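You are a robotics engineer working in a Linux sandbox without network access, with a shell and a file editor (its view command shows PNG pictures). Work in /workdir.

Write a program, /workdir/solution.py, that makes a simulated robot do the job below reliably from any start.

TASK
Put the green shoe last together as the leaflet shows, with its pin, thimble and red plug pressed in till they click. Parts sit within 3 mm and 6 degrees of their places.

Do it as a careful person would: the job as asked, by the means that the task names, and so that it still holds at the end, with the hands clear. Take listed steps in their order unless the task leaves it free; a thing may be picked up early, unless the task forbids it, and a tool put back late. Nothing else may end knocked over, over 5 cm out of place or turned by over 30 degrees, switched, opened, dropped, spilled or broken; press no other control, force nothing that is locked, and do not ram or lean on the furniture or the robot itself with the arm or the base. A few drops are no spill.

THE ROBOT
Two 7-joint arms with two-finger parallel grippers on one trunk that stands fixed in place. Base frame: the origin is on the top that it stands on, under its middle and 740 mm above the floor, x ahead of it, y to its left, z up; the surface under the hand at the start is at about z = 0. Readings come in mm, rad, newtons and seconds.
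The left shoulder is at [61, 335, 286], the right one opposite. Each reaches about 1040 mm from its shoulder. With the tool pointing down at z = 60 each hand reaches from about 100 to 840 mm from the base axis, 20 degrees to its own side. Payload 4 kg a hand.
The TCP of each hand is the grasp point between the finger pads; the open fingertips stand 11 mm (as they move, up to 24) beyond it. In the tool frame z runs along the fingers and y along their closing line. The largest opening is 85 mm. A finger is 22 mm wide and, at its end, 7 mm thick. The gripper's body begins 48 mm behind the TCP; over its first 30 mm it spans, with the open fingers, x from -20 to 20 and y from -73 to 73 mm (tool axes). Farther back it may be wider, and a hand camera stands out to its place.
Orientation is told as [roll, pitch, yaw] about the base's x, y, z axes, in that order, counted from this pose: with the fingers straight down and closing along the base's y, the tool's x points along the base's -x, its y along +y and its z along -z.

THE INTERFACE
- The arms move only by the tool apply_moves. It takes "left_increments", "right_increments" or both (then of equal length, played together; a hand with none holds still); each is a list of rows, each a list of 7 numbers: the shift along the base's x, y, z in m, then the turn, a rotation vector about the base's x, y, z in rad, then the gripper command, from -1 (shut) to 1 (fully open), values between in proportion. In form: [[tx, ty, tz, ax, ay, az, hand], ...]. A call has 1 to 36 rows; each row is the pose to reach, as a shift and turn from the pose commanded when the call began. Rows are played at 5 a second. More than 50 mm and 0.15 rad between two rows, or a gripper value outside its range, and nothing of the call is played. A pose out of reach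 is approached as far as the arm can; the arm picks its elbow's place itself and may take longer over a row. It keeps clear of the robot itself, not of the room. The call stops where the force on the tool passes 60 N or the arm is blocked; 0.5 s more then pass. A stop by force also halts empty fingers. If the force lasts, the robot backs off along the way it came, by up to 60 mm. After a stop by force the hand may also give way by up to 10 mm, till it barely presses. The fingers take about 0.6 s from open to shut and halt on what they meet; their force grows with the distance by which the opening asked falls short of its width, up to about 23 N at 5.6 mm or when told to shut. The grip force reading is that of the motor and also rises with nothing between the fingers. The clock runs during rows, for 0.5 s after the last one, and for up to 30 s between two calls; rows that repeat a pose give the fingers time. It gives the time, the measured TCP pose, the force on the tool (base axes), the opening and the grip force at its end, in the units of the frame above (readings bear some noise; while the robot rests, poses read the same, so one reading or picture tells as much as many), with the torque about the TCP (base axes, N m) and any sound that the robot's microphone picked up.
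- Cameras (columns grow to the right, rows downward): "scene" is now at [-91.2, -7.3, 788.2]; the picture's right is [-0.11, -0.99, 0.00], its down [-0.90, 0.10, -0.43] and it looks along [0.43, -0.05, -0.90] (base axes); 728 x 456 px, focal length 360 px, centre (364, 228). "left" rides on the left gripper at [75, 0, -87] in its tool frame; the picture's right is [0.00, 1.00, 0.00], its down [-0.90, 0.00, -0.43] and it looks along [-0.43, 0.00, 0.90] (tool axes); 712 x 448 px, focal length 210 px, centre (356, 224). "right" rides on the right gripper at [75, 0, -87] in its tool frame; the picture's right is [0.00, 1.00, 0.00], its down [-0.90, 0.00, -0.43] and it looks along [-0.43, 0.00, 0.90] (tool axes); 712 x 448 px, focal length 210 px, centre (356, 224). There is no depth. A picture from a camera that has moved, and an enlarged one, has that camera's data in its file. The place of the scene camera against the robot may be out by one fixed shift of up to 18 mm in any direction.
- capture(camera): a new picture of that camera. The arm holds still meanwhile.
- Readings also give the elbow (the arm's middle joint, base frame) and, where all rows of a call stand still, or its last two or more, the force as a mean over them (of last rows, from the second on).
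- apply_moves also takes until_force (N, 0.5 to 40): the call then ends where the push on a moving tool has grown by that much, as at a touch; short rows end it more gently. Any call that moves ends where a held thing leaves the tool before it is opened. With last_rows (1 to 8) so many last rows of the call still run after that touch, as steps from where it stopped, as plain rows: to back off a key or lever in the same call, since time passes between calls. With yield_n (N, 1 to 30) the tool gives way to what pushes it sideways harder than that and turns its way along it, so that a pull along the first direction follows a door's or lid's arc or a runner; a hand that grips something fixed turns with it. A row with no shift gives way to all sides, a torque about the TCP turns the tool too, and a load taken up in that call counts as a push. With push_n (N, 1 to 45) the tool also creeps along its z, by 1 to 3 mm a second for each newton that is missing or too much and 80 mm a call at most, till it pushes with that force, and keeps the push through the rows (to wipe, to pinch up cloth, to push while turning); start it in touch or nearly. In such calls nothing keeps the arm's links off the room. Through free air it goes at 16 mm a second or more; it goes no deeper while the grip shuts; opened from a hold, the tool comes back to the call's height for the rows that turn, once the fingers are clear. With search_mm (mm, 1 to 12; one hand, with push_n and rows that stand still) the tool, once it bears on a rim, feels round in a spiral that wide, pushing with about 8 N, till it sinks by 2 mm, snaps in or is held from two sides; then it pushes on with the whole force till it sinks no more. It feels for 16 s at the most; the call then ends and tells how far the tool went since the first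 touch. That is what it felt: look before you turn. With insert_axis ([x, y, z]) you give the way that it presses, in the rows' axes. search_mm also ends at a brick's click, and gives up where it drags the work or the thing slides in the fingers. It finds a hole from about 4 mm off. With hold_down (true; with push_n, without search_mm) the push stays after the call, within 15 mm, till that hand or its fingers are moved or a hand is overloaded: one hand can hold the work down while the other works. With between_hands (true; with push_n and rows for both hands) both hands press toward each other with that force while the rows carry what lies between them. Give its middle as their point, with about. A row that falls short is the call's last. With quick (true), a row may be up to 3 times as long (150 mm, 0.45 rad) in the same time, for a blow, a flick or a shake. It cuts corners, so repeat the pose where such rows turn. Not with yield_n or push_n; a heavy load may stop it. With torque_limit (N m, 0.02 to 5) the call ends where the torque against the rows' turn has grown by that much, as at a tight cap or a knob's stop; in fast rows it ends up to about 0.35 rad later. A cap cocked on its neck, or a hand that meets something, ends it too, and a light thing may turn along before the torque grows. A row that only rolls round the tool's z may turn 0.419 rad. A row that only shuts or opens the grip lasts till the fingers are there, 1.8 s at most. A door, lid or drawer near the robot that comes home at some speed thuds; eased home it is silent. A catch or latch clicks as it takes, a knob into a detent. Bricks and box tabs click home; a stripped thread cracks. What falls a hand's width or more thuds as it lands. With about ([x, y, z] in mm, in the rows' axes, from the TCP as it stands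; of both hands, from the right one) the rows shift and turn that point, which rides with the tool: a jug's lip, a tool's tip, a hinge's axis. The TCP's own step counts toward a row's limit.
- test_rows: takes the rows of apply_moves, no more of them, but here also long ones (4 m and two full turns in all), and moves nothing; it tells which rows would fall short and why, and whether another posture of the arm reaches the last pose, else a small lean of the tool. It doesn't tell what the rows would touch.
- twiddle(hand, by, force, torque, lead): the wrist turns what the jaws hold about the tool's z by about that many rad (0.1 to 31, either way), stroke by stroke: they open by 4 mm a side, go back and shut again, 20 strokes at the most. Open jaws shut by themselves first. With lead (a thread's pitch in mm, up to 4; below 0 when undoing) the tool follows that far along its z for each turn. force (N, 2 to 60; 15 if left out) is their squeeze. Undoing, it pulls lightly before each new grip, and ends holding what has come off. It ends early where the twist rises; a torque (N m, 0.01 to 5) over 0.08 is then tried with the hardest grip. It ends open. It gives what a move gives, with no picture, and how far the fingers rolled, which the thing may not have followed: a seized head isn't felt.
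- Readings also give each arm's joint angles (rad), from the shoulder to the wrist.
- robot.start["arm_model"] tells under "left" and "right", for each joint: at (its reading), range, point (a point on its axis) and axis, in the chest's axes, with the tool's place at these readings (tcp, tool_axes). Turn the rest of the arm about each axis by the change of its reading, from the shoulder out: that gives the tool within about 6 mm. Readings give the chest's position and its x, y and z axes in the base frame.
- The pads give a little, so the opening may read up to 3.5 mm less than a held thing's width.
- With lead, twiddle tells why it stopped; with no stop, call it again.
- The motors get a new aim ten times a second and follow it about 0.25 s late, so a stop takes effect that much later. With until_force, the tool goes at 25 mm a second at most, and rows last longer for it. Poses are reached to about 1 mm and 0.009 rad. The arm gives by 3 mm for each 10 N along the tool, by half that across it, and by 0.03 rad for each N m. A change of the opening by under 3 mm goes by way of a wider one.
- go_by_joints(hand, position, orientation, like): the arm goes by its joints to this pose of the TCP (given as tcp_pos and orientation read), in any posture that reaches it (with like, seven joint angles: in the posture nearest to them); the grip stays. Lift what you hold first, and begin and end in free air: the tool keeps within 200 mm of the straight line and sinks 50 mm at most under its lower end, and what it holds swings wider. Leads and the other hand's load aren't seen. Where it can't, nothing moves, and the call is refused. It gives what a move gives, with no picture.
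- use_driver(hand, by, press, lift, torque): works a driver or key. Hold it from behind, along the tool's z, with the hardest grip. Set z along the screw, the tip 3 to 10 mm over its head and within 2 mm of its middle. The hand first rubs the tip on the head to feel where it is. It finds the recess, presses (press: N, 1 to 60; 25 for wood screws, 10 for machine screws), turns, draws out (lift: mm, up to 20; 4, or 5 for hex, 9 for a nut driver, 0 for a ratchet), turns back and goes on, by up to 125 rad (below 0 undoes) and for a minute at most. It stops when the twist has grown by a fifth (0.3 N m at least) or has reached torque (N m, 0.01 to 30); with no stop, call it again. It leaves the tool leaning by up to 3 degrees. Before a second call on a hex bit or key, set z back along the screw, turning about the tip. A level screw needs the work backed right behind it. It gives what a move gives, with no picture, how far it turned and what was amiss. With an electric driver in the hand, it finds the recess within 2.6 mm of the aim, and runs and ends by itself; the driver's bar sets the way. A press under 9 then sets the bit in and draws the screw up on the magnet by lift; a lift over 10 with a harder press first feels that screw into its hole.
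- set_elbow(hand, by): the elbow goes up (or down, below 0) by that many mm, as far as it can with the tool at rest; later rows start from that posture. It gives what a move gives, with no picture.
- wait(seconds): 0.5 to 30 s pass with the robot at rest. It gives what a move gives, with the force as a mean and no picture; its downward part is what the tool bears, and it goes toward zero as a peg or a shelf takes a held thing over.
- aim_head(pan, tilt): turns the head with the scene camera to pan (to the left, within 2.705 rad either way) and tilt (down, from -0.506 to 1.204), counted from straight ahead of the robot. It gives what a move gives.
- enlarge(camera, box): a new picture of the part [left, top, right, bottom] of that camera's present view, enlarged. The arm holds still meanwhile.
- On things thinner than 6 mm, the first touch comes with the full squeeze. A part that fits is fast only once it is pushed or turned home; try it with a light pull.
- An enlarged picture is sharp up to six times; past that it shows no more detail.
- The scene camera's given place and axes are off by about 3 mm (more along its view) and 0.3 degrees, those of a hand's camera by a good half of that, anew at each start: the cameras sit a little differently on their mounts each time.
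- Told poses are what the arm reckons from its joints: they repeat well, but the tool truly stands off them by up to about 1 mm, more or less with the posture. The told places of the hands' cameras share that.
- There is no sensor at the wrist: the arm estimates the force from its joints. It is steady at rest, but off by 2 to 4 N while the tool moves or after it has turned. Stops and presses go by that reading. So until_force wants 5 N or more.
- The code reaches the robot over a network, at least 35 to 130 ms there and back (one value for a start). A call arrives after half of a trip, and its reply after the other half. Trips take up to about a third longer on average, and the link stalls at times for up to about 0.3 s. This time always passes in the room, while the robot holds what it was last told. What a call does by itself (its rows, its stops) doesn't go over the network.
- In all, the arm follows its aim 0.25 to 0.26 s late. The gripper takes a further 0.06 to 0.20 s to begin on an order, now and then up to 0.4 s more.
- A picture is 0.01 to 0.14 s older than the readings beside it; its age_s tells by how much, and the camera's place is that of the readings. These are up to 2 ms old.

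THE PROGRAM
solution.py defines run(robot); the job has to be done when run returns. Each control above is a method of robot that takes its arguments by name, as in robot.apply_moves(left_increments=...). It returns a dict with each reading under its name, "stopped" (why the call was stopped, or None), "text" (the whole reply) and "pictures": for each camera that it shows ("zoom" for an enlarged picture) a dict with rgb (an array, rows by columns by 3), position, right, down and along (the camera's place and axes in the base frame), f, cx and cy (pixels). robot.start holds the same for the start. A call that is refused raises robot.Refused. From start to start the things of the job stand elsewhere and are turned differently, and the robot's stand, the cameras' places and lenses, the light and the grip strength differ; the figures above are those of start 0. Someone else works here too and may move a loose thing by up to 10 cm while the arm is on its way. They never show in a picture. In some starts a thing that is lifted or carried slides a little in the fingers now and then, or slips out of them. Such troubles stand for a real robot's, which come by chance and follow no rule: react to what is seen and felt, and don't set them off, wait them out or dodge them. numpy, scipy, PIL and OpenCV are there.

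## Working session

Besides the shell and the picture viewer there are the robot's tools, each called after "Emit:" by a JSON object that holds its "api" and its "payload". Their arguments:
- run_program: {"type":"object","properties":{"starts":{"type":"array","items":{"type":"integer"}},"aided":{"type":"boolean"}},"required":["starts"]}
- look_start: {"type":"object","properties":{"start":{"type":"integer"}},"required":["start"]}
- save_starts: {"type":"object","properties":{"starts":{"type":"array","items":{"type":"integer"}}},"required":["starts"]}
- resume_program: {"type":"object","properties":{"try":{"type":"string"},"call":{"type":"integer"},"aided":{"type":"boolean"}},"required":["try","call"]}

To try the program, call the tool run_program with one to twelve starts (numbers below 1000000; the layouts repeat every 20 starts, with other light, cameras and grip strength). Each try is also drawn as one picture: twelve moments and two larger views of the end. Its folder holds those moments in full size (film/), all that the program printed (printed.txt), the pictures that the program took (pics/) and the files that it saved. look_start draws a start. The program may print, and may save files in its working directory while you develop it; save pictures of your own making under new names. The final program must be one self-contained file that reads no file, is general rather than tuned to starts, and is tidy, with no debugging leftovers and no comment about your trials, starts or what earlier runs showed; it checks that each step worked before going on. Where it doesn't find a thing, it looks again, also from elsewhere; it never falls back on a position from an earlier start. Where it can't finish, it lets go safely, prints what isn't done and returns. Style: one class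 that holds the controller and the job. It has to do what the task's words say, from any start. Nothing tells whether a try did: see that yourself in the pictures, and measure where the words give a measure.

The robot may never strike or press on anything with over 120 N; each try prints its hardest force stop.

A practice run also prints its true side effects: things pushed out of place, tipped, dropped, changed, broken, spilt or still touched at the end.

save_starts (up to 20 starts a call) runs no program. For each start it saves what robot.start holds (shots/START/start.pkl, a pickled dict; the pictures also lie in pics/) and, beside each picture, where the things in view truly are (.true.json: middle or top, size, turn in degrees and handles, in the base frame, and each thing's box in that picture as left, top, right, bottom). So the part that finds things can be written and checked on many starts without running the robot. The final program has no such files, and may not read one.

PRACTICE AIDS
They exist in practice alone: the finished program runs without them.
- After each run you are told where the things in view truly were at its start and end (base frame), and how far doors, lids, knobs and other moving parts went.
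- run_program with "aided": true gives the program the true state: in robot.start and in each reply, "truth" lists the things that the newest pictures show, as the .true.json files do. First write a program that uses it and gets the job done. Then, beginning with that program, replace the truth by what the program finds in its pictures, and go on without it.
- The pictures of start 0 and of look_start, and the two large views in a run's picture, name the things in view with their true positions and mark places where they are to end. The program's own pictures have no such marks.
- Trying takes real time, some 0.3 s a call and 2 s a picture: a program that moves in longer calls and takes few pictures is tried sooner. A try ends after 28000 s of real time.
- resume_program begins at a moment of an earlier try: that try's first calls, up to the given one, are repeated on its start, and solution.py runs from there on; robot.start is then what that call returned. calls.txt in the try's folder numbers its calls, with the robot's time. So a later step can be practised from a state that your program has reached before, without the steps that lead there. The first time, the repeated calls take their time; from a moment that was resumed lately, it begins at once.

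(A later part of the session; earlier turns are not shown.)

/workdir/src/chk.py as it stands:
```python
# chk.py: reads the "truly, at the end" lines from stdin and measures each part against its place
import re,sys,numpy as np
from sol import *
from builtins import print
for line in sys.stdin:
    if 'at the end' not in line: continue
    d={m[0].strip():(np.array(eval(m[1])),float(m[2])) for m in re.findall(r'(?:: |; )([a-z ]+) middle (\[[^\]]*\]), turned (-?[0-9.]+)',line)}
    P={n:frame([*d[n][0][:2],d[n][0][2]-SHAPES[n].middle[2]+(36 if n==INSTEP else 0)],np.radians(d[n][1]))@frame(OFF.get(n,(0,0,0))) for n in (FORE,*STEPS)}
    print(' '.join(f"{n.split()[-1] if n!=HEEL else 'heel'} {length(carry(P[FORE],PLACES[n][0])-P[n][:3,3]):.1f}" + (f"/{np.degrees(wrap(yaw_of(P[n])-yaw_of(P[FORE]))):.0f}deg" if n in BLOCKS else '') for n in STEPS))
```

Emit:
{"api": "run_program", "payload": {"starts": [140,141,142,143,144,145,146,147,148,149]}}

```text
start 140: the program ran to its end; ended at 360 s after 330 calls; force stops 0; side effects: none; picture: runs/029_start140/film.png
truly, at the start (base frame, mm): last forepart middle [231.0, -85.0, 23.0], turned 24.0 degrees; last heel part middle [269.0, 128.0, 39.0], turned 78.0 degrees; instep block middle [89.0, 152.0, 21.0], turned 9.0 degrees; lock pin middle [211.0, 10.0, 17.0], turned 41.0 degrees; steel thimble middle [347.0, -135.0, 16.0], turned -42.0 degrees; size plug middle [335.0, -262.0, 23.0], turned -79.0 degrees; leaflet middle [490.0, 94.0, 133.0], turned -89.0 degrees; parts bin middle [501.0, -425.0, 63.0], turned -94.0 degrees; fittings holder middle [326.0, -260.0, 8.0], turned -54.0 degrees
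truly, at the end (base frame, mm): last forepart middle [249.0, -83.0, 23.0], turned 1.0 degrees; last heel part middle [144.0, -89.0, 39.0], turned 1.0 degrees; instep block middle [205.0, -87.0, 57.0], turned 1.0 degrees; lock pin middle [220.0, -90.0, 41.0], turned -18.0 degrees; steel thimble middle [119.0, -86.0, 64.0], turned -72.0 degrees; size plug middle [148.0, -85.0, 74.0], turned -32.0 degrees; parts bin middle [501.0, -425.0, 63.0], turned -94.0 degrees; fittings holder middle [326.0, -260.0, 8.0], turned -54.0 degrees; leaflet middle [490.0, 94.0, 133.0], turned -89.0 degrees
Trying again: the last forepart is not where it was seen.
The shoe last is put together.

start 141: the program ran to its end; ended at 317 s after 306 calls; force stops 0; side effects: none; picture: runs/029_start141/film.png
truly, at the start (base frame, mm): last forepart middle [265.0, -20.0, 23.0], turned 54.0 degrees; last heel part middle [446.0, 115.0, 39.0], turned 89.0 degrees; instep block middle [308.0, 247.0, 21.0], turned -56.0 degrees; lock pin middle [429.0, -39.0, 17.0], turned 148.0 degrees; steel thimble middle [263.0, -303.0, 16.0], turned 26.0 degrees; size plug middle [419.0, -348.0, 7.0], turned -76.0 degrees; fittings holder middle [376.0, -220.0, 8.0], turned -90.0 degrees; leaflet middle [603.0, 5.0, 133.0], turned -90.0 degrees; parts bin middle [601.0, -425.0, 63.0], turned -94.0 degrees
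truly, at the end (base frame, mm): last forepart middle [264.0, -20.0, 23.0], turned 55.0 degrees; last heel part middle [206.0, -107.0, 39.0], turned 55.0 degrees; instep block middle [241.0, -57.0, 57.0], turned 55.0 degrees; lock pin middle [252.0, -47.0, 41.0], turned 157.0 degrees; steel thimble middle [190.0, -126.0, 64.0], turned 69.0 degrees; size plug middle [206.0, -102.0, 74.0], turned -156.0 degrees; fittings holder middle [376.0, -220.0, 8.0], turned -90.0 degrees; parts bin middle [601.0, -425.0, 63.0], turned -94.0 degrees
Trying again: the instep block is not where it was seen.
The shoe last is put together.

start 142: the program ran to its end; ended at 357 s after 329 calls; force stops 0; side effects: none; picture: runs/029_start142/film.png
truly, at the start (base frame, mm): last forepart middle [177.0, -189.0, 23.0], turned 143.0 degrees; last heel part middle [180.0, -3.0, 39.0], turned 61.0 degrees; instep block middle [403.0, 193.0, 21.0], turned 112.0 degrees; lock pin middle [337.0, -200.0, 17.0], turned 35.0 degrees; steel thimble middle [310.0, -160.0, 16.0], turned 50.0 degrees; size plug middle [424.0, -311.0, 7.0], turned -179.0 degrees; parts bin middle [551.0, -575.0, 63.0], turned -94.0 degrees; leaflet middle [562.0, -129.0, 133.0], turned -87.0 degrees; fittings holder middle [326.0, -370.0, 8.0], turned -90.0 degrees
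truly, at the end (base frame, mm): last forepart middle [341.0, -56.0, 23.0], turned 0.0 degrees; last heel part middle [236.0, -60.0, 39.0], turned 1.0 degrees; instep block middle [298.0, -60.0, 57.0], turned 0.0 degrees; lock pin middle [313.0, -62.0, 41.0], turned 82.0 degrees; steel thimble middle [211.0, -58.0, 64.0], turned 97.0 degrees; size plug middle [240.0, -56.0, 74.0], turned -164.0 degrees; fittings holder middle [326.0, -370.0, 8.0], turned -90.0 degrees; parts bin middle [551.0, -575.0, 63.0], turned -94.0 degrees; leaflet middle [562.0, -129.0, 133.0], turned -87.0 degrees
The shoe last is put together.

start 143: the program ran to its end; ended at 445 s after 379 calls; force stops 0; side effects: none; picture: runs/029_start143/film.png
truly, at the start (base frame, mm): last forepart middle [233.0, -223.0, 23.0], turned -93.0 degrees; last heel part middle [263.0, 22.0, 39.0], turned -17.0 degrees; instep block middle [218.0, 252.0, 21.0], turned 157.0 degrees; lock pin middle [486.0, -267.0, 17.0], turned -1.0 degrees; steel thimble middle [379.0, -48.0, 16.0], turned -129.0 degrees; size plug middle [177.0, -372.0, 7.0], turned -166.0 degrees; leaflet middle [551.0, 2.0, 133.0], turned -90.0 degrees; fittings holder middle [326.0, -370.0, 8.0], turned -90.0 degrees; parts bin middle [551.0, -575.0, 63.0], turned -94.0 degrees
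truly, at the end (base frame, mm): last forepart middle [261.0, -133.0, 23.0], turned -60.0 degrees; last heel part middle [205.0, -43.0, 39.0], turned -60.0 degrees; instep block middle [235.0, -97.0, 57.0], turned -60.0 degrees; lock pin middle [241.0, -111.0, 41.0], turned -151.0 degrees; steel thimble middle [195.0, -20.0, 64.0], turned -95.0 degrees; size plug middle [210.0, -45.0, 74.0], turned 149.0 degrees; fittings holder middle [326.0, -370.0, 8.0], turned -90.0 degrees; parts bin middle [551.0, -575.0, 63.0], turned -94.0 degrees
Trying again: the steel thimble is not where it was seen.
The shoe last is put together.

start 144: the program ran to its end; ended at 367 s after 319 calls; force stops 0; side effects: none; picture: runs/029_start144/film.png
truly, at the start (base frame, mm): last forepart middle [210.0, -59.0, 23.0], turned -175.0 degrees; last heel part middle [71.0, 118.0, 39.0], turned 82.0 degrees; instep block middle [188.0, 139.0, 21.0], turned -57.0 degrees; lock pin middle [254.0, -164.0, 17.0], turned -35.0 degrees; steel thimble middle [5.0, -91.0, 16.0], turned -39.0 degrees; size plug middle [88.0, -142.0, 7.0], turned 38.0 degrees; leaflet middle [412.0, -1.0, 133.0], turned -88.0 degrees; parts bin middle [401.0, -475.0, 63.0], turned -94.0 degrees; fittings holder middle [176.0, -270.0, 8.0], turned -90.0 degrees
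truly, at the end (base frame, mm): last forepart middle [230.0, -70.0, 23.0], turned -59.0 degrees; last heel part middle [174.0, 18.0, 39.0], turned -59.0 degrees; instep block middle [205.0, -34.0, 57.0], turned -60.0 degrees; lock pin middle [210.0, -48.0, 41.0], turned -4.0 degrees; steel thimble middle [164.0, 41.0, 64.0], turned -26.0 degrees; size plug middle [179.0, 17.0, 74.0], turned 55.0 degrees; parts bin middle [401.0, -475.0, 63.0], turned -94.0 degrees; fittings holder middle [176.0, -270.0, 8.0], turned -90.0 degrees
The shoe last is put together.

start 145: the program ran to its end; ended at 709 s after 575 calls; force stops 0; side effects: none; picture: runs/029_start145/film.png
truly, at the start (base frame, mm): last forepart middle [249.0, -122.0, 23.0], turned 115.0 degrees; last heel part middle [188.0, 64.0, 39.0], turned -31.0 degrees; instep block middle [356.0, 228.0, 21.0], turned 78.0 degrees; steel thimble middle [178.0, -267.0, 16.0], turned 48.0 degrees; size plug middle [349.0, -104.0, 7.0], turned -58.0 degrees; leaflet middle [487.0, -50.0, 133.0], turned -87.0 degrees; fittings holder middle [276.0, -320.0, 8.0], turned -90.0 degrees; parts bin middle [501.0, -525.0, 63.0], turned -94.0 degrees
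truly, at the end (base frame, mm): last forepart middle [230.0, -130.0, 23.0], turned -60.0 degrees; last heel part middle [175.0, -40.0, 39.0], turned -61.0 degrees; instep block middle [205.0, -94.0, 57.0], turned -60.0 degrees; lock pin middle [210.0, -108.0, 41.0], turned -103.0 degrees; steel thimble middle [165.0, -17.0, 64.0], turned 105.0 degrees; size plug middle [180.0, -42.0, 74.0], turned 169.0 degrees; fittings holder middle [276.0, -320.0, 8.0], turned -90.0 degrees; parts bin middle [501.0, -525.0, 63.0], turned -94.0 degrees
Trying again: the last heel part cannot be made out in the fingers.
Trying again: the size plug is not between the fingers.
The shoe last is put together.

start 146: the program ran to its end; ended at 402 s after 356 calls; force stops 0; side effects: none; picture: runs/029_start146/film.png
truly, at the start (base frame, mm): last forepart middle [325.0, -201.0, 23.0], turned -6.0 degrees; last heel part middle [207.0, 87.0, 39.0], turned -177.0 degrees; instep block middle [234.0, 203.0, 21.0], turned 84.0 degrees; lock pin middle [125.0, -182.0, 17.0], turned -46.0 degrees; steel thimble middle [236.0, 8.0, 16.0], turned -7.0 degrees; size plug middle [293.0, -14.0, 7.0], turned -135.0 degrees; leaflet middle [523.0, -80.0, 133.0], turned -90.0 degrees; parts bin middle [501.0, -525.0, 63.0], turned -94.0 degrees; fittings holder middle [276.0, -320.0, 8.0], turned -90.0 degrees
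truly, at the end (base frame, mm): last forepart middle [276.0, -139.0, 23.0], turned -30.0 degrees; last heel part middle [183.0, -89.0, 39.0], turned -30.0 degrees; instep block middle [237.0, -120.0, 57.0], turned -30.0 degrees; lock pin middle [248.0, -130.0, 41.0], turned 165.0 degrees; steel thimble middle [163.0, -74.0, 64.0], turned -11.0 degrees; size plug middle [189.0, -88.0, 74.0], turned -135.0 degrees; fittings holder middle [276.0, -320.0, 8.0], turned -90.0 degrees; parts bin middle [501.0, -525.0, 63.0], turned -94.0 degrees; leaflet middle [523.0, -80.0, 133.0], turned -90.0 degrees
Trying again: the last heel part is not between the fingers.
The shoe last is put together.

start 147: the program ran to its end; ended at 415 s after 372 calls; force stops 0; side effects: none; picture: runs/029_start147/film.png
truly, at the start (base frame, mm): last forepart middle [71.0, 178.0, 23.0], turned 82.0 degrees; last heel part middle [201.0, 24.0, 39.0], turned 94.0 degrees; instep block middle [289.0, 367.0, 21.0], turned -96.0 degrees; lock pin middle [72.0, -144.0, 17.0], turned -109.0 degrees; steel thimble middle [40.0, 66.0, 16.0], turned 14.0 degrees; size plug middle [108.0, -57.0, 7.0], turned -87.0 degrees; leaflet middle [370.0, 66.0, 133.0], turned -92.0 degrees; fittings holder middle [176.0, -170.0, 8.0], turned -90.0 degrees
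truly, at the end (base frame, mm): last forepart middle [194.0, 169.0, 23.0], turned 90.0 degrees; last heel part middle [198.0, 63.0, 39.0], turned 90.0 degrees; instep block middle [197.0, 125.0, 57.0], turned 90.0 degrees; lock pin middle [200.0, 140.0, 41.0], turned 176.0 degrees; steel thimble middle [195.0, 38.0, 64.0], turned 14.0 degrees; size plug middle [194.0, 67.0, 74.0], turned -132.0 degrees; parts bin middle [401.0, -375.0, 63.0], turned -94.0 degrees; fittings holder middle [176.0, -170.0, 8.0], turned -90.0 degrees; leaflet middle [370.0, 66.0, 133.0], turned -92.0 degrees
Trying again: the last heel part is not where it was seen.
Trying again: the instep block is not between the fingers.
The shoe last is put together.

start 148: the program ran to its end; ended at 554 s after 405 calls; force stops 0; side effects: none; picture: runs/029_start148/film.png
truly, at the start (base frame, mm): last forepart middle [327.0, 9.0, 23.0], turned -49.0 degrees; last heel part middle [166.0, 35.0, 39.0], turned 105.0 degrees; instep block middle [197.0, 320.0, 21.0], turned -104.0 degrees; lock pin middle [323.0, -148.0, 17.0], turned -82.0 degrees; steel thimble middle [505.0, -316.0, 16.0], turned 11.0 degrees; size plug middle [554.0, -160.0, 7.0], turned 23.0 degrees; leaflet middle [566.0, 87.0, 133.0], turned -98.0 degrees; fittings holder middle [376.0, -220.0, 8.0], turned -90.0 degrees; parts bin middle [601.0, -425.0, 63.0], turned -94.0 degrees
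truly, at the end (base frame, mm): last forepart middle [328.0, 9.0, 23.0], turned -49.0 degrees; last heel part middle [255.0, 86.0, 39.0], turned -49.0 degrees; instep block middle [296.0, 40.0, 57.0], turned -48.0 degrees; lock pin middle [304.0, 26.0, 41.0], turned -39.0 degrees; steel thimble middle [241.0, 107.0, 64.0], turned -4.0 degrees; size plug middle [261.0, 86.0, 74.0], turned -175.0 degrees; fittings holder middle [376.0, -220.0, 8.0], turned -90.0 degrees; parts bin middle [601.0, -425.0, 63.0], turned -94.0 degrees
Trying again: the instep block is not between the fingers.
The shoe last is put together.

start 149: the program ran to its end; ended at 684 s after 507 calls; force stops 0; side effects: none; picture: runs/029_start149/film.png
truly, at the start (base frame, mm): last forepart middle [144.0, -32.0, 23.0], turned -128.0 degrees; last heel part middle [193.0, 209.0, 39.0], turned 112.0 degrees; instep block middle [7.0, 172.0, 21.0], turned -63.0 degrees; lock pin middle [281.0, -169.0, 17.0], turned -74.0 degrees; steel thimble middle [74.0, -210.0, 16.0], turned -29.0 degrees; size plug middle [321.0, -160.0, 7.0], turned -34.0 degrees; leaflet middle [370.0, 85.0, 133.0], turned -93.0 degrees; parts bin middle [401.0, -425.0, 63.0], turned -94.0 degrees; fittings holder middle [176.0, -220.0, 8.0], turned -90.0 degrees
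truly, at the end (base frame, mm): last forepart middle [194.0, 109.0, 23.0], turned 90.0 degrees; last heel part middle [198.0, 5.0, 39.0], turned 90.0 degrees; instep block middle [197.0, 66.0, 57.0], turned 90.0 degrees; lock pin middle [201.0, 80.0, 41.0], turned -44.0 degrees; steel thimble middle [195.0, -20.0, 64.0], turned -29.0 degrees; size plug middle [194.0, 9.0, 74.0], turned 102.0 degrees; parts bin middle [401.0, -425.0, 63.0], turned -94.0 degrees; fittings holder middle [176.0, -220.0, 8.0], turned -90.0 degrees; leaflet middle [370.0, 85.0, 133.0], turned -93.0 degrees
Trying again: the instep block is not where it was seen.
The shoe last is put together.
```

```bash
cd /workdir && ls runs | tail -12 && md5sum solution.py && ls runs/029_start140 && cat > /tmp/ends029.txt <<'EOF'
truly, at the end (base frame, mm): last forepart middle [249.0, -83.0, 23.0], turned 1.0 degrees; last heel part middle [144.0, -89.0, 39.0], turned 1.0 degrees; instep block middle [205.0, -87.0, 57.0], turned 1.0 degrees; lock pin middle [220.0, -90.0, 41.0], turned -18.0 degrees; steel thimble middle [119.0, -86.0, 64.0], turned -72.0 degrees; size plug middle [148.0, -85.0, 74.0], turned -32.0 degrees
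truly, at the end (base frame, mm): last forepart middle [264.0, -20.0, 23.0], turned 55.0 degrees; last heel part middle [206.0, -107.0, 39.0], turned 55.0 degrees; instep block middle [241.0, -57.0, 57.0], turned 55.0 degrees; lock pin middle [252.0, -47.0, 41.0], turned 157.0 degrees; steel thimble middle [190.0, -126.0, 64.0], turned 69.0 degrees; size plug middle [206.0, -102.0, 74.0], turned -156.0 degrees
truly, at the end (base frame, mm): last forepart middle [341.0, -56.0, 23.0], turned 0.0 degrees; last heel part middle [236.0, -60.0, 39.0], turned 1.0 degrees; instep block middle [298.0, -60.0, 57.0], turned 0.0 degrees; lock pin middle [313.0, -62.0, 41.0], turned 82.0 degrees; steel thimble middle [211.0, -58.0, 64.0], turned 97.0 degrees; size plug middle [240.0, -56.0, 74.0], turned -164.0 degrees
truly, at the end (base frame, mm): last forepart middle [261.0, -133.0, 23.0], turned -60.0 degrees; last heel part middle [205.0, -43.0, 39.0], turned -60.0 degrees; instep block middle [235.0, -97.0, 57.0], turned -60.0 degrees; lock pin middle [241.0, -111.0, 41.0], turned -151.0 degrees; steel thimble middle [195.0, -20.0, 64.0], turned -95.0 degrees; size plug middle [210.0, -45.0, 74.0], turned 149.0 degrees
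truly, at the end (base frame, mm): last forepart middle [230.0, -70.0, 23.0], turned -59.0 degrees; last heel part middle [174.0, 18.0, 39.0], turned -59.0 degrees; instep block middle [205.0, -34.0, 57.0], turned -60.0 degrees; lock pin middle [210.0, -48.0, 41.0], turned -4.0 degrees; steel thimble middle [164.0, 41.0, 64.0], turned -26.0 degrees; size plug middle [179.0, 17.0, 74.0], turned 55.0 degrees
truly, at the end (base frame, mm): last forepart middle [230.0, -130.0, 23.0], turned -60.0 degrees; last heel part middle [175.0, -40.0, 39.0], turned -61.0 degrees; instep block middle [205.0, -94.0, 57.0], turned -60.0 degrees; lock pin middle [210.0, -108.0, 41.0], turned -103.0 degrees; steel thimble middle [165.0, -17.0, 64.0], turned 105.0 degrees; size plug middle [180.0, -42.0, 74.0], turned 169.0 degrees
truly, at the end (base frame, mm): last forepart middle [276.0, -139.0, 23.0], turned -30.0 degrees; last heel part middle [183.0, -89.0, 39.0], turned -30.0 degrees; instep block middle [237.0, -120.0, 57.0], turned -30.0 degrees; lock pin middle [248.0, -130.0, 41.0], turned 165.0 degrees; steel thimble middle [163.0, -74.0, 64.0], turned -11.0 degrees; size plug middle [189.0, -88.0, 74.0], turned -135.0 degrees
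truly, at the end (base frame, mm): last forepart middle [194.0, 169.0, 23.0], turned 90.0 degrees; last heel part middle [198.0, 63.0, 39.0], turned 90.0 degrees; instep block middle [197.0, 125.0, 57.0], turned 90.0 degrees; lock pin middle [200.0, 140.0, 41.0], turned 176.0 degrees; steel thimble middle [195.0, 38.0, 64.0], turned 14.0 degrees; size plug middle [194.0, 67.0, 74.0], turned -132.0 degrees
truly, at the end (base frame, mm): last forepart middle [328.0, 9.0, 23.0], turned -49.0 degrees; last heel part middle [255.0, 86.0, 39.0], turned -49.0 degrees; instep block middle [296.0, 40.0, 57.0], turned -48.0 degrees; lock pin middle [304.0, 26.0, 41.0], turned -39.0 degrees; steel thimble middle [241.0, 107.0, 64.0], turned -4.0 degrees; size plug middle [261.0, 86.0, 74.0], turned -175.0 degrees
truly, at the end (base frame, mm): last forepart middle [194.0, 109.0, 23.0], turned 90.0 degrees; last heel part middle [198.0, 5.0, 39.0], turned 90.0 degrees; instep block middle [197.0, 66.0, 57.0], turned 90.0 degrees; lock pin middle [201.0, 80.0, 41.0], turned -44.0 degrees; steel thimble middle [195.0, -20.0, 64.0], turned -29.0 degrees; size plug middle [194.0, 9.0, 74.0], turned 102.0 degrees
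EOF
cd src && python chk.py < /tmp/ends029.txt; cd ..; head -20 runs/029_start145/calls.txt
```

```text
028_start122
028_start128
029_start140
029_start141
029_start142
029_start143
029_start144
029_start145
029_start146
029_start147
029_start148
029_start149
7ce1c2aa579a40f6bc80d90097c8cdf0  solution.py
calls.txt
film
film.png
pics
printed.txt
solution.py
heel 1.5/0deg block 1.0/0deg pin 0.8 thimble 0.7 plug 1.2
heel 0.9/0deg block 0.7/0deg pin 0.5 thimble 0.8 plug 0.8
heel 0.6/1deg block 2.0/0deg pin 1.2 thimble 1.9 plug 0.9
heel 1.2/0deg block 2.2/0deg pin 0.7 thimble 1.2 plug 1.4
heel 1.0/0deg block 0.7/-1deg pin 0.5 thimble 1.2 plug 0.6
heel 1.0/-1deg block 1.4/0deg pin 0.7 thimble 0.8 plug 0.6
heel 0.8/0deg block 1.1/0deg pin 0.7 thimble 0.7 plug 0.5
heel 1.6/0deg block 0.8/0deg pin 0.5 thimble 1.4 plug 1.4
heel 2.1/0deg block 1.6/1deg pin 1.3 thimble 1.7 plug 1.5
heel 1.7/0deg block 1.3/0deg pin 1.3 thimble 1.3 plug 1.3
1 1.3 s aim_head
2 3.5 s apply_moves
3 5.6 s apply_moves
4 7.8 s apply_moves
5 9.7 s apply_moves
6 10.7 s apply_moves
7 12.8 s apply_moves
8 14.3 s set_elbow
9 16.4 s apply_moves
10 18.6 s apply_moves
11 20.3 s set_elbow
12 22.2 s apply_moves
13 23.7 s set_elbow
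14 28.5 s go_by_joints
15 28.6 s capture
16 28.6 s capture
17 28.7 s capture
18 30.5 s apply_moves
19 30.5 s enlarge
20 32.5 s apply_moves
```

View /workdir/runs/029_start145/film.png

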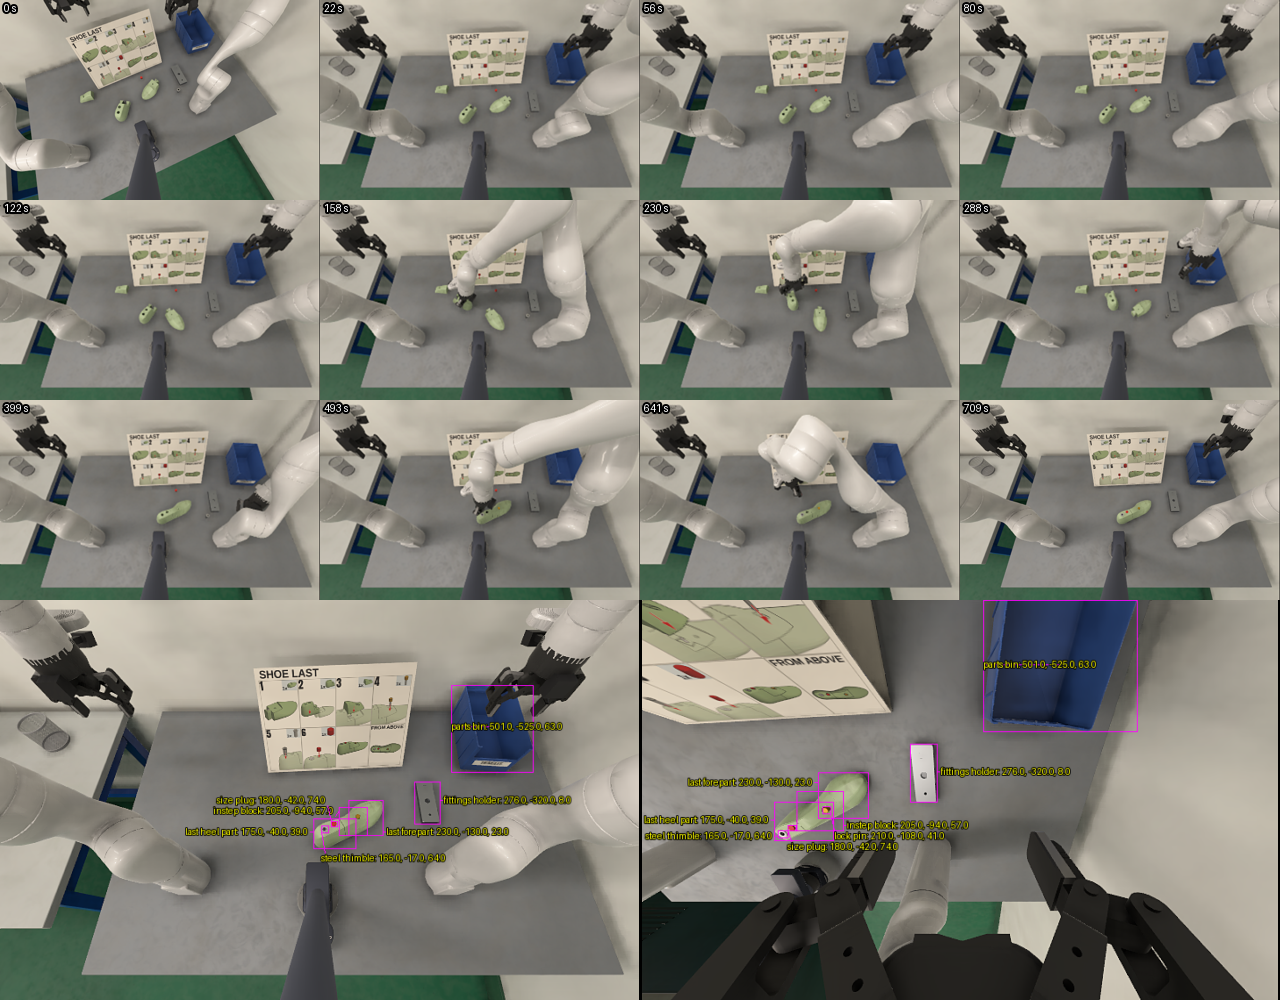

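Emit:
{"api": "run_program", "payload": {"starts": [150,151,152,153,154,155,156,157,158,159]}}

```text
start 150: the program ran to its end; ended at 340 s after 291 calls; force stops 0; side effects: none; picture: runs/030_start150/film.png
truly, at the start (base frame, mm): last forepart middle [398.0, 54.0, 23.0], turned 86.0 degrees; last heel part middle [410.0, 291.0, 39.0], turned 100.0 degrees; instep block middle [226.0, 210.0, 21.0], turned 132.0 degrees; lock pin middle [268.0, -182.0, 17.0], turned -19.0 degrees; steel thimble middle [264.0, -251.0, 16.0], turned 77.0 degrees; size plug middle [307.0, -61.0, 7.0], turned -77.0 degrees; fittings holder middle [264.0, -117.0, 8.0], turned -93.0 degrees; leaflet middle [570.0, 84.0, 133.0], turned -89.0 degrees; parts bin middle [551.0, -375.0, 63.0], turned -94.0 degrees
truly, at the end (base frame, mm): last forepart middle [398.0, 53.0, 23.0], turned 86.0 degrees; last heel part middle [394.0, -51.0, 39.0], turned 86.0 degrees; instep block middle [398.0, 9.0, 57.0], turned 86.0 degrees; lock pin middle [402.0, 24.0, 41.0], turned 127.0 degrees; steel thimble middle [389.0, -76.0, 64.0], turned 71.0 degrees; size plug middle [390.0, -47.0, 74.0], turned -66.0 degrees; parts bin middle [551.0, -375.0, 63.0], turned -94.0 degrees; fittings holder middle [264.0, -117.0, 8.0], turned -93.0 degrees
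The shoe last is put together.

start 151: the program ran to its end; ended at 558 s after 473 calls; force stops 0; side effects: none; picture: runs/030_start151/film.png
truly, at the start (base frame, mm): last forepart middle [340.0, 47.0, 23.0], turned 175.0 degrees; last heel part middle [329.0, 283.0, 39.0], turned 152.0 degrees; instep block middle [375.0, 161.0, 21.0], turned 167.0 degrees; lock pin middle [258.0, -223.0, 17.0], turned -96.0 degrees; steel thimble middle [358.0, -256.0, 16.0], turned 22.0 degrees; size plug middle [371.0, -114.0, 7.0], turned -127.0 degrees; leaflet middle [573.0, 70.0, 133.0], turned -90.0 degrees; fittings holder middle [326.0, -170.0, 8.0], turned -90.0 degrees; parts bin middle [551.0, -375.0, 63.0], turned -94.0 degrees
truly, at the end (base frame, mm): last forepart middle [327.0, 26.0, 23.0], turned 39.0 degrees; last heel part middle [248.0, -44.0, 39.0], turned 39.0 degrees; instep block middle [296.0, -5.0, 57.0], turned 39.0 degrees; lock pin middle [309.0, 3.0, 41.0], turned -116.0 degrees; steel thimble middle [227.0, -57.0, 64.0], turned 70.0 degrees; size plug middle [249.0, -38.0, 74.0], turned -164.0 degrees; parts bin middle [551.0, -375.0, 63.0], turned -94.0 degrees; fittings holder middle [326.0, -170.0, 8.0], turned -90.0 degrees
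Trying again: the last forepart is not where it was seen.
Trying again: the instep block cannot be made out in the fingers.
The shoe last is put together.

start 152: the program ran to its end; ended at 357 s after 340 calls; force stops 0; side effects: none; picture: runs/030_start152/film.png
truly, at the start (base frame, mm): last forepart middle [295.0, -37.0, 23.0], turned 71.0 degrees; last heel part middle [370.0, 261.0, 39.0], turned -152.0 degrees; instep block middle [299.0, 132.0, 21.0], turned 6.0 degrees; lock pin middle [374.0, -351.0, 17.0], turned 56.0 degrees; steel thimble middle [291.0, -142.0, 16.0], turned 150.0 degrees; size plug middle [152.0, -221.0, 7.0], turned -155.0 degrees; leaflet middle [573.0, -30.0, 133.0], turned -90.0 degrees; fittings holder middle [326.0, -270.0, 8.0], turned -90.0 degrees; parts bin middle [551.0, -475.0, 63.0], turned -94.0 degrees
truly, at the end (base frame, mm): last forepart middle [337.0, -49.0, 23.0], turned -29.0 degrees; last heel part middle [243.0, 0.0, 39.0], turned -29.0 degrees; instep block middle [297.0, -30.0, 57.0], turned -29.0 degrees; lock pin middle [309.0, -40.0, 41.0], turned 26.0 degrees; steel thimble middle [223.0, 15.0, 64.0], turned -179.0 degrees; size plug middle [249.0, 2.0, 74.0], turned -139.0 degrees; fittings holder middle [326.0, -270.0, 8.0], turned -90.0 degrees; parts bin middle [551.0, -475.0, 63.0], turned -94.0 degrees
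Trying again: the size plug was not gripped well.
The shoe last is put together.

start 153: the program ran to its end; ended at 353 s after 324 calls; force stops 0; side effects: none; picture: runs/030_start153/film.png
truly, at the start (base frame, mm): last forepart middle [149.0, -123.0, 23.0], turned -116.0 degrees; last heel part middle [42.0, 204.0, 39.0], turned 87.0 degrees; instep block middle [235.0, 128.0, 21.0], turned -127.0 degrees; lock pin middle [127.0, 16.0, 17.0], turned 98.0 degrees; steel thimble middle [376.0, -265.0, 16.0], turned 156.0 degrees; size plug middle [152.0, -232.0, 7.0], turned -92.0 degrees; parts bin middle [501.0, -475.0, 63.0], turned -94.0 degrees; leaflet middle [461.0, 23.0, 133.0], turned -75.0 degrees; fittings holder middle [276.0, -270.0, 8.0], turned -90.0 degrees
truly, at the end (base frame, mm): last forepart middle [289.0, -130.0, 23.0], turned -60.0 degrees; last heel part middle [234.0, -40.0, 39.0], turned -61.0 degrees; instep block middle [264.0, -93.0, 57.0], turned -60.0 degrees; lock pin middle [269.0, -108.0, 41.0], turned -138.0 degrees; steel thimble middle [224.0, -17.0, 64.0], turned -140.0 degrees; size plug middle [239.0, -42.0, 74.0], turned -63.0 degrees; parts bin middle [501.0, -475.0, 63.0], turned -94.0 degrees; fittings holder middle [276.0, -270.0, 8.0], turned -90.0 degrees
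The shoe last is put together.

start 154: the program ran to its end; ended at 793 s after 484 calls; force stops 0; side effects: none; picture: runs/030_start154/film.png
truly, at the start (base frame, mm): last forepart middle [163.0, -20.0, 23.0], turned 149.0 degrees; last heel part middle [184.0, 202.0, 39.0], turned -27.0 degrees; instep block middle [184.0, 404.0, 21.0], turned -72.0 degrees; lock pin middle [55.0, -60.0, 17.0], turned -133.0 degrees; steel thimble middle [292.0, -173.0, 16.0], turned 52.0 degrees; size plug middle [250.0, -126.0, 7.0], turned -79.0 degrees; leaflet middle [389.0, 143.0, 133.0], turned -83.0 degrees; fittings holder middle [176.0, -220.0, 8.0], turned -90.0 degrees; parts bin middle [401.0, -425.0, 63.0], turned -94.0 degrees
truly, at the end (base frame, mm): last forepart middle [169.0, 72.0, 23.0], turned 120.0 degrees; last heel part middle [224.0, -18.0, 39.0], turned 120.0 degrees; instep block middle [257.0, 63.0, 21.0], turned -121.0 degrees; lock pin middle [55.0, -60.0, 17.0], turned -133.0 degrees; steel thimble middle [292.0, -173.0, 16.0], turned 52.0 degrees; size plug middle [250.0, -126.0, 7.0], turned -79.0 degrees; parts bin middle [401.0, -425.0, 63.0], turned -94.0 degrees; leaflet middle [389.0, 143.0, 133.0], turned -83.0 degrees; fittings holder middle [176.0, -220.0, 8.0], turned -90.0 degrees
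Trying again: the left hand was stopped on its way.
Trying again: there is no place in reach for the instep block.
Trying again: there is no place in reach for the instep block.
Trying again: there is no place in reach for the instep block.
Trying again: there is no place in reach for the instep block.
Trying again: there is no place in reach for the instep block.
Trying again: there is no place in reach for the instep block.
Trying again: there is no place in reach for the instep block.
Trying again: there is no place in reach for the instep block.
Trying again: there is no place in reach for the instep block.
Trying again: there is no place in reach for the instep block.
Trying again: there is no place in reach for the instep block.
Trying again: there is no place in reach for the instep block.
Trying again: there is no place in reach for the instep block.
Trying again: there is no place in reach for the instep block.
Trying again: there is no place in reach for the instep block.
Trying again: there is no place in reach for the instep block.
Trying again: there is no place in reach for the instep block.
Trying again: there is no place in reach for the instep block.
Trying again: there is no place in reach for the instep block.
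Not in place: instep block, lock pin, steel thimble, size plug.

start 155: the program ran to its end; ended at 325 s after 288 calls; force stops 0; side effects: none; picture: runs/030_start155/film.png
truly, at the start (base frame, mm): last forepart middle [291.0, -70.0, 23.0], turned -138.0 degrees; last heel part middle [376.0, 112.0, 39.0], turned -35.0 degrees; instep block middle [237.0, 247.0, 21.0], turned -25.0 degrees; lock pin middle [433.0, -138.0, 17.0], turned -152.0 degrees; steel thimble middle [461.0, -233.0, 16.0], turned -160.0 degrees; size plug middle [281.0, -226.0, 7.0], turned 82.0 degrees; leaflet middle [623.0, -80.0, 133.0], turned -90.0 degrees; fittings holder middle [376.0, -320.0, 8.0], turned -90.0 degrees
truly, at the end (base frame, mm): last forepart middle [291.0, -71.0, 23.0], turned -138.0 degrees; last heel part middle [368.0, 3.0, 39.0], turned -138.0 degrees; instep block middle [321.0, -39.0, 57.0], turned -138.0 degrees; lock pin middle [308.0, -47.0, 41.0], turned -140.0 degrees; steel thimble middle [388.0, 18.0, 64.0], turned -132.0 degrees; size plug middle [367.0, -2.0, 74.0], turned 94.0 degrees; fittings holder middle [376.0, -320.0, 8.0], turned -90.0 degrees; parts bin middle [601.0, -525.0, 63.0], turned -94.0 degrees
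The shoe last is put together.

start 156: the program ran to its end; ended at 563 s after 481 calls; force stops 0; side effects: none; picture: runs/030_start156/film.png
truly, at the start (base frame, mm): last forepart middle [320.0, -167.0, 23.0], turned -88.0 degrees; last heel part middle [304.0, 87.0, 39.0], turned -102.0 degrees; instep block middle [171.0, -15.0, 21.0], turned -138.0 degrees; lock pin middle [406.0, -181.0, 17.0], turned -5.0 degrees; steel thimble middle [228.0, -234.0, 16.0], turned 62.0 degrees; size plug middle [428.0, -316.0, 7.0], turned -25.0 degrees; parts bin middle [551.0, -575.0, 63.0], turned -94.0 degrees; leaflet middle [573.0, -130.0, 133.0], turned -90.0 degrees; fittings holder middle [326.0, -370.0, 8.0], turned -90.0 degrees
truly, at the end (base frame, mm): last forepart middle [321.0, -168.0, 23.0], turned -88.0 degrees; last heel part middle [314.0, -63.0, 39.0], turned -88.0 degrees; instep block middle [316.0, -124.0, 57.0], turned -88.0 degrees; lock pin middle [314.0, -139.0, 41.0], turned 87.0 degrees; steel thimble middle [316.0, -38.0, 64.0], turned 76.0 degrees; size plug middle [318.0, -67.0, 74.0], turned 45.0 degrees; fittings holder middle [326.0, -370.0, 8.0], turned -90.0 degrees; parts bin middle [551.0, -575.0, 63.0], turned -94.0 degrees; leaflet middle [573.0, -130.0, 133.0], turned -90.0 degrees
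Trying again: the size plug is not between the fingers.
Trying again: the size plug does not lie as it seemed to.
The shoe last is put together.

start 157: the program ran to its end; ended at 320 s after 298 calls; force stops 0; side effects: none; picture: runs/030_start157/film.png
truly, at the start (base frame, mm): last forepart middle [263.0, -86.0, 23.0], turned -33.0 degrees; last heel part middle [274.0, 161.0, 39.0], turned 113.0 degrees; instep block middle [280.0, 333.0, 21.0], turned 92.0 degrees; steel thimble middle [462.0, -168.0, 16.0], turned -9.0 degrees; leaflet middle [497.0, 101.0, 133.0], turned -97.0 degrees; parts bin middle [501.0, -425.0, 63.0], turned -94.0 degrees; fittings holder middle [276.0, -220.0, 8.0], turned -90.0 degrees
truly, at the end (base frame, mm): last forepart middle [263.0, -86.0, 23.0], turned -33.0 degrees; last heel part middle [173.0, -32.0, 39.0], turned -32.0 degrees; instep block middle [225.0, -65.0, 57.0], turned -33.0 degrees; lock pin middle [236.0, -75.0, 41.0], turned -168.0 degrees; steel thimble middle [153.0, -17.0, 64.0], turned 116.0 degrees; size plug middle [178.0, -31.0, 74.0], turned 122.0 degrees; parts bin middle [501.0, -425.0, 63.0], turned -94.0 degrees; fittings holder middle [276.0, -220.0, 8.0], turned -90.0 degrees; leaflet middle [497.0, 101.0, 133.0], turned -97.0 degrees
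The shoe last is put together.

start 158: the program ran to its end; ended at 345 s after 322 calls; force stops 0; side effects: none; picture: runs/030_start158/film.png
truly, at the start (base frame, mm): last forepart middle [337.0, -93.0, 23.0], turned 47.0 degrees; last heel part middle [282.0, 84.0, 39.0], turned 13.0 degrees; instep block middle [425.0, 67.0, 21.0], turned 3.0 degrees; lock pin middle [451.0, -142.0, 17.0], turned -29.0 degrees; steel thimble middle [181.0, -191.0, 16.0], turned 8.0 degrees; size plug middle [210.0, -235.0, 7.0], turned 72.0 degrees; fittings holder middle [376.0, -320.0, 8.0], turned -90.0 degrees; leaflet middle [623.0, -80.0, 133.0], turned -90.0 degrees; parts bin middle [601.0, -525.0, 63.0], turned -94.0 degrees
truly, at the end (base frame, mm): last forepart middle [292.0, -100.0, 23.0], turned -60.0 degrees; last heel part middle [236.0, -10.0, 39.0], turned -60.0 degrees; instep block middle [267.0, -63.0, 57.0], turned -61.0 degrees; lock pin middle [272.0, -77.0, 41.0], turned 61.0 degrees; steel thimble middle [226.0, 13.0, 64.0], turned 25.0 degrees; size plug middle [242.0, -11.0, 74.0], turned 104.0 degrees; fittings holder middle [376.0, -320.0, 8.0], turned -90.0 degrees; parts bin middle [601.0, -525.0, 63.0], turned -94.0 degrees
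The shoe last is put together.

start 159: the program ran to its end; ended at 425 s after 364 calls; force stops 0; side effects: none; picture: runs/030_start159/film.png
truly, at the start (base frame, mm): last forepart middle [322.0, -128.0, 23.0], turned -32.0 degrees; last heel part middle [292.0, 146.0, 39.0], turned 142.0 degrees; instep block middle [303.0, 325.0, 21.0], turned -147.0 degrees; lock pin middle [192.0, -114.0, 17.0], turned 48.0 degrees; steel thimble middle [358.0, -339.0, 16.0], turned -97.0 degrees; size plug middle [314.0, -4.0, 7.0], turned -129.0 degrees; leaflet middle [523.0, -30.0, 133.0], turned -90.0 degrees; parts bin middle [501.0, -475.0, 63.0], turned -94.0 degrees; fittings holder middle [276.0, -270.0, 8.0], turned -90.0 degrees
truly, at the end (base frame, mm): last forepart middle [289.0, -100.0, 23.0], turned -60.0 degrees; last heel part middle [234.0, -10.0, 39.0], turned -61.0 degrees; instep block middle [264.0, -64.0, 57.0], turned -60.0 degrees; lock pin middle [269.0, -78.0, 41.0], turned 108.0 degrees; steel thimble middle [225.0, 13.0, 64.0], turned 9.0 degrees; size plug middle [240.0, -12.0, 74.0], turned -71.0 degrees; parts bin middle [501.0, -475.0, 63.0], turned -94.0 degrees; fittings holder middle [276.0, -270.0, 8.0], turned -90.0 degrees
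The shoe last is put together.
```

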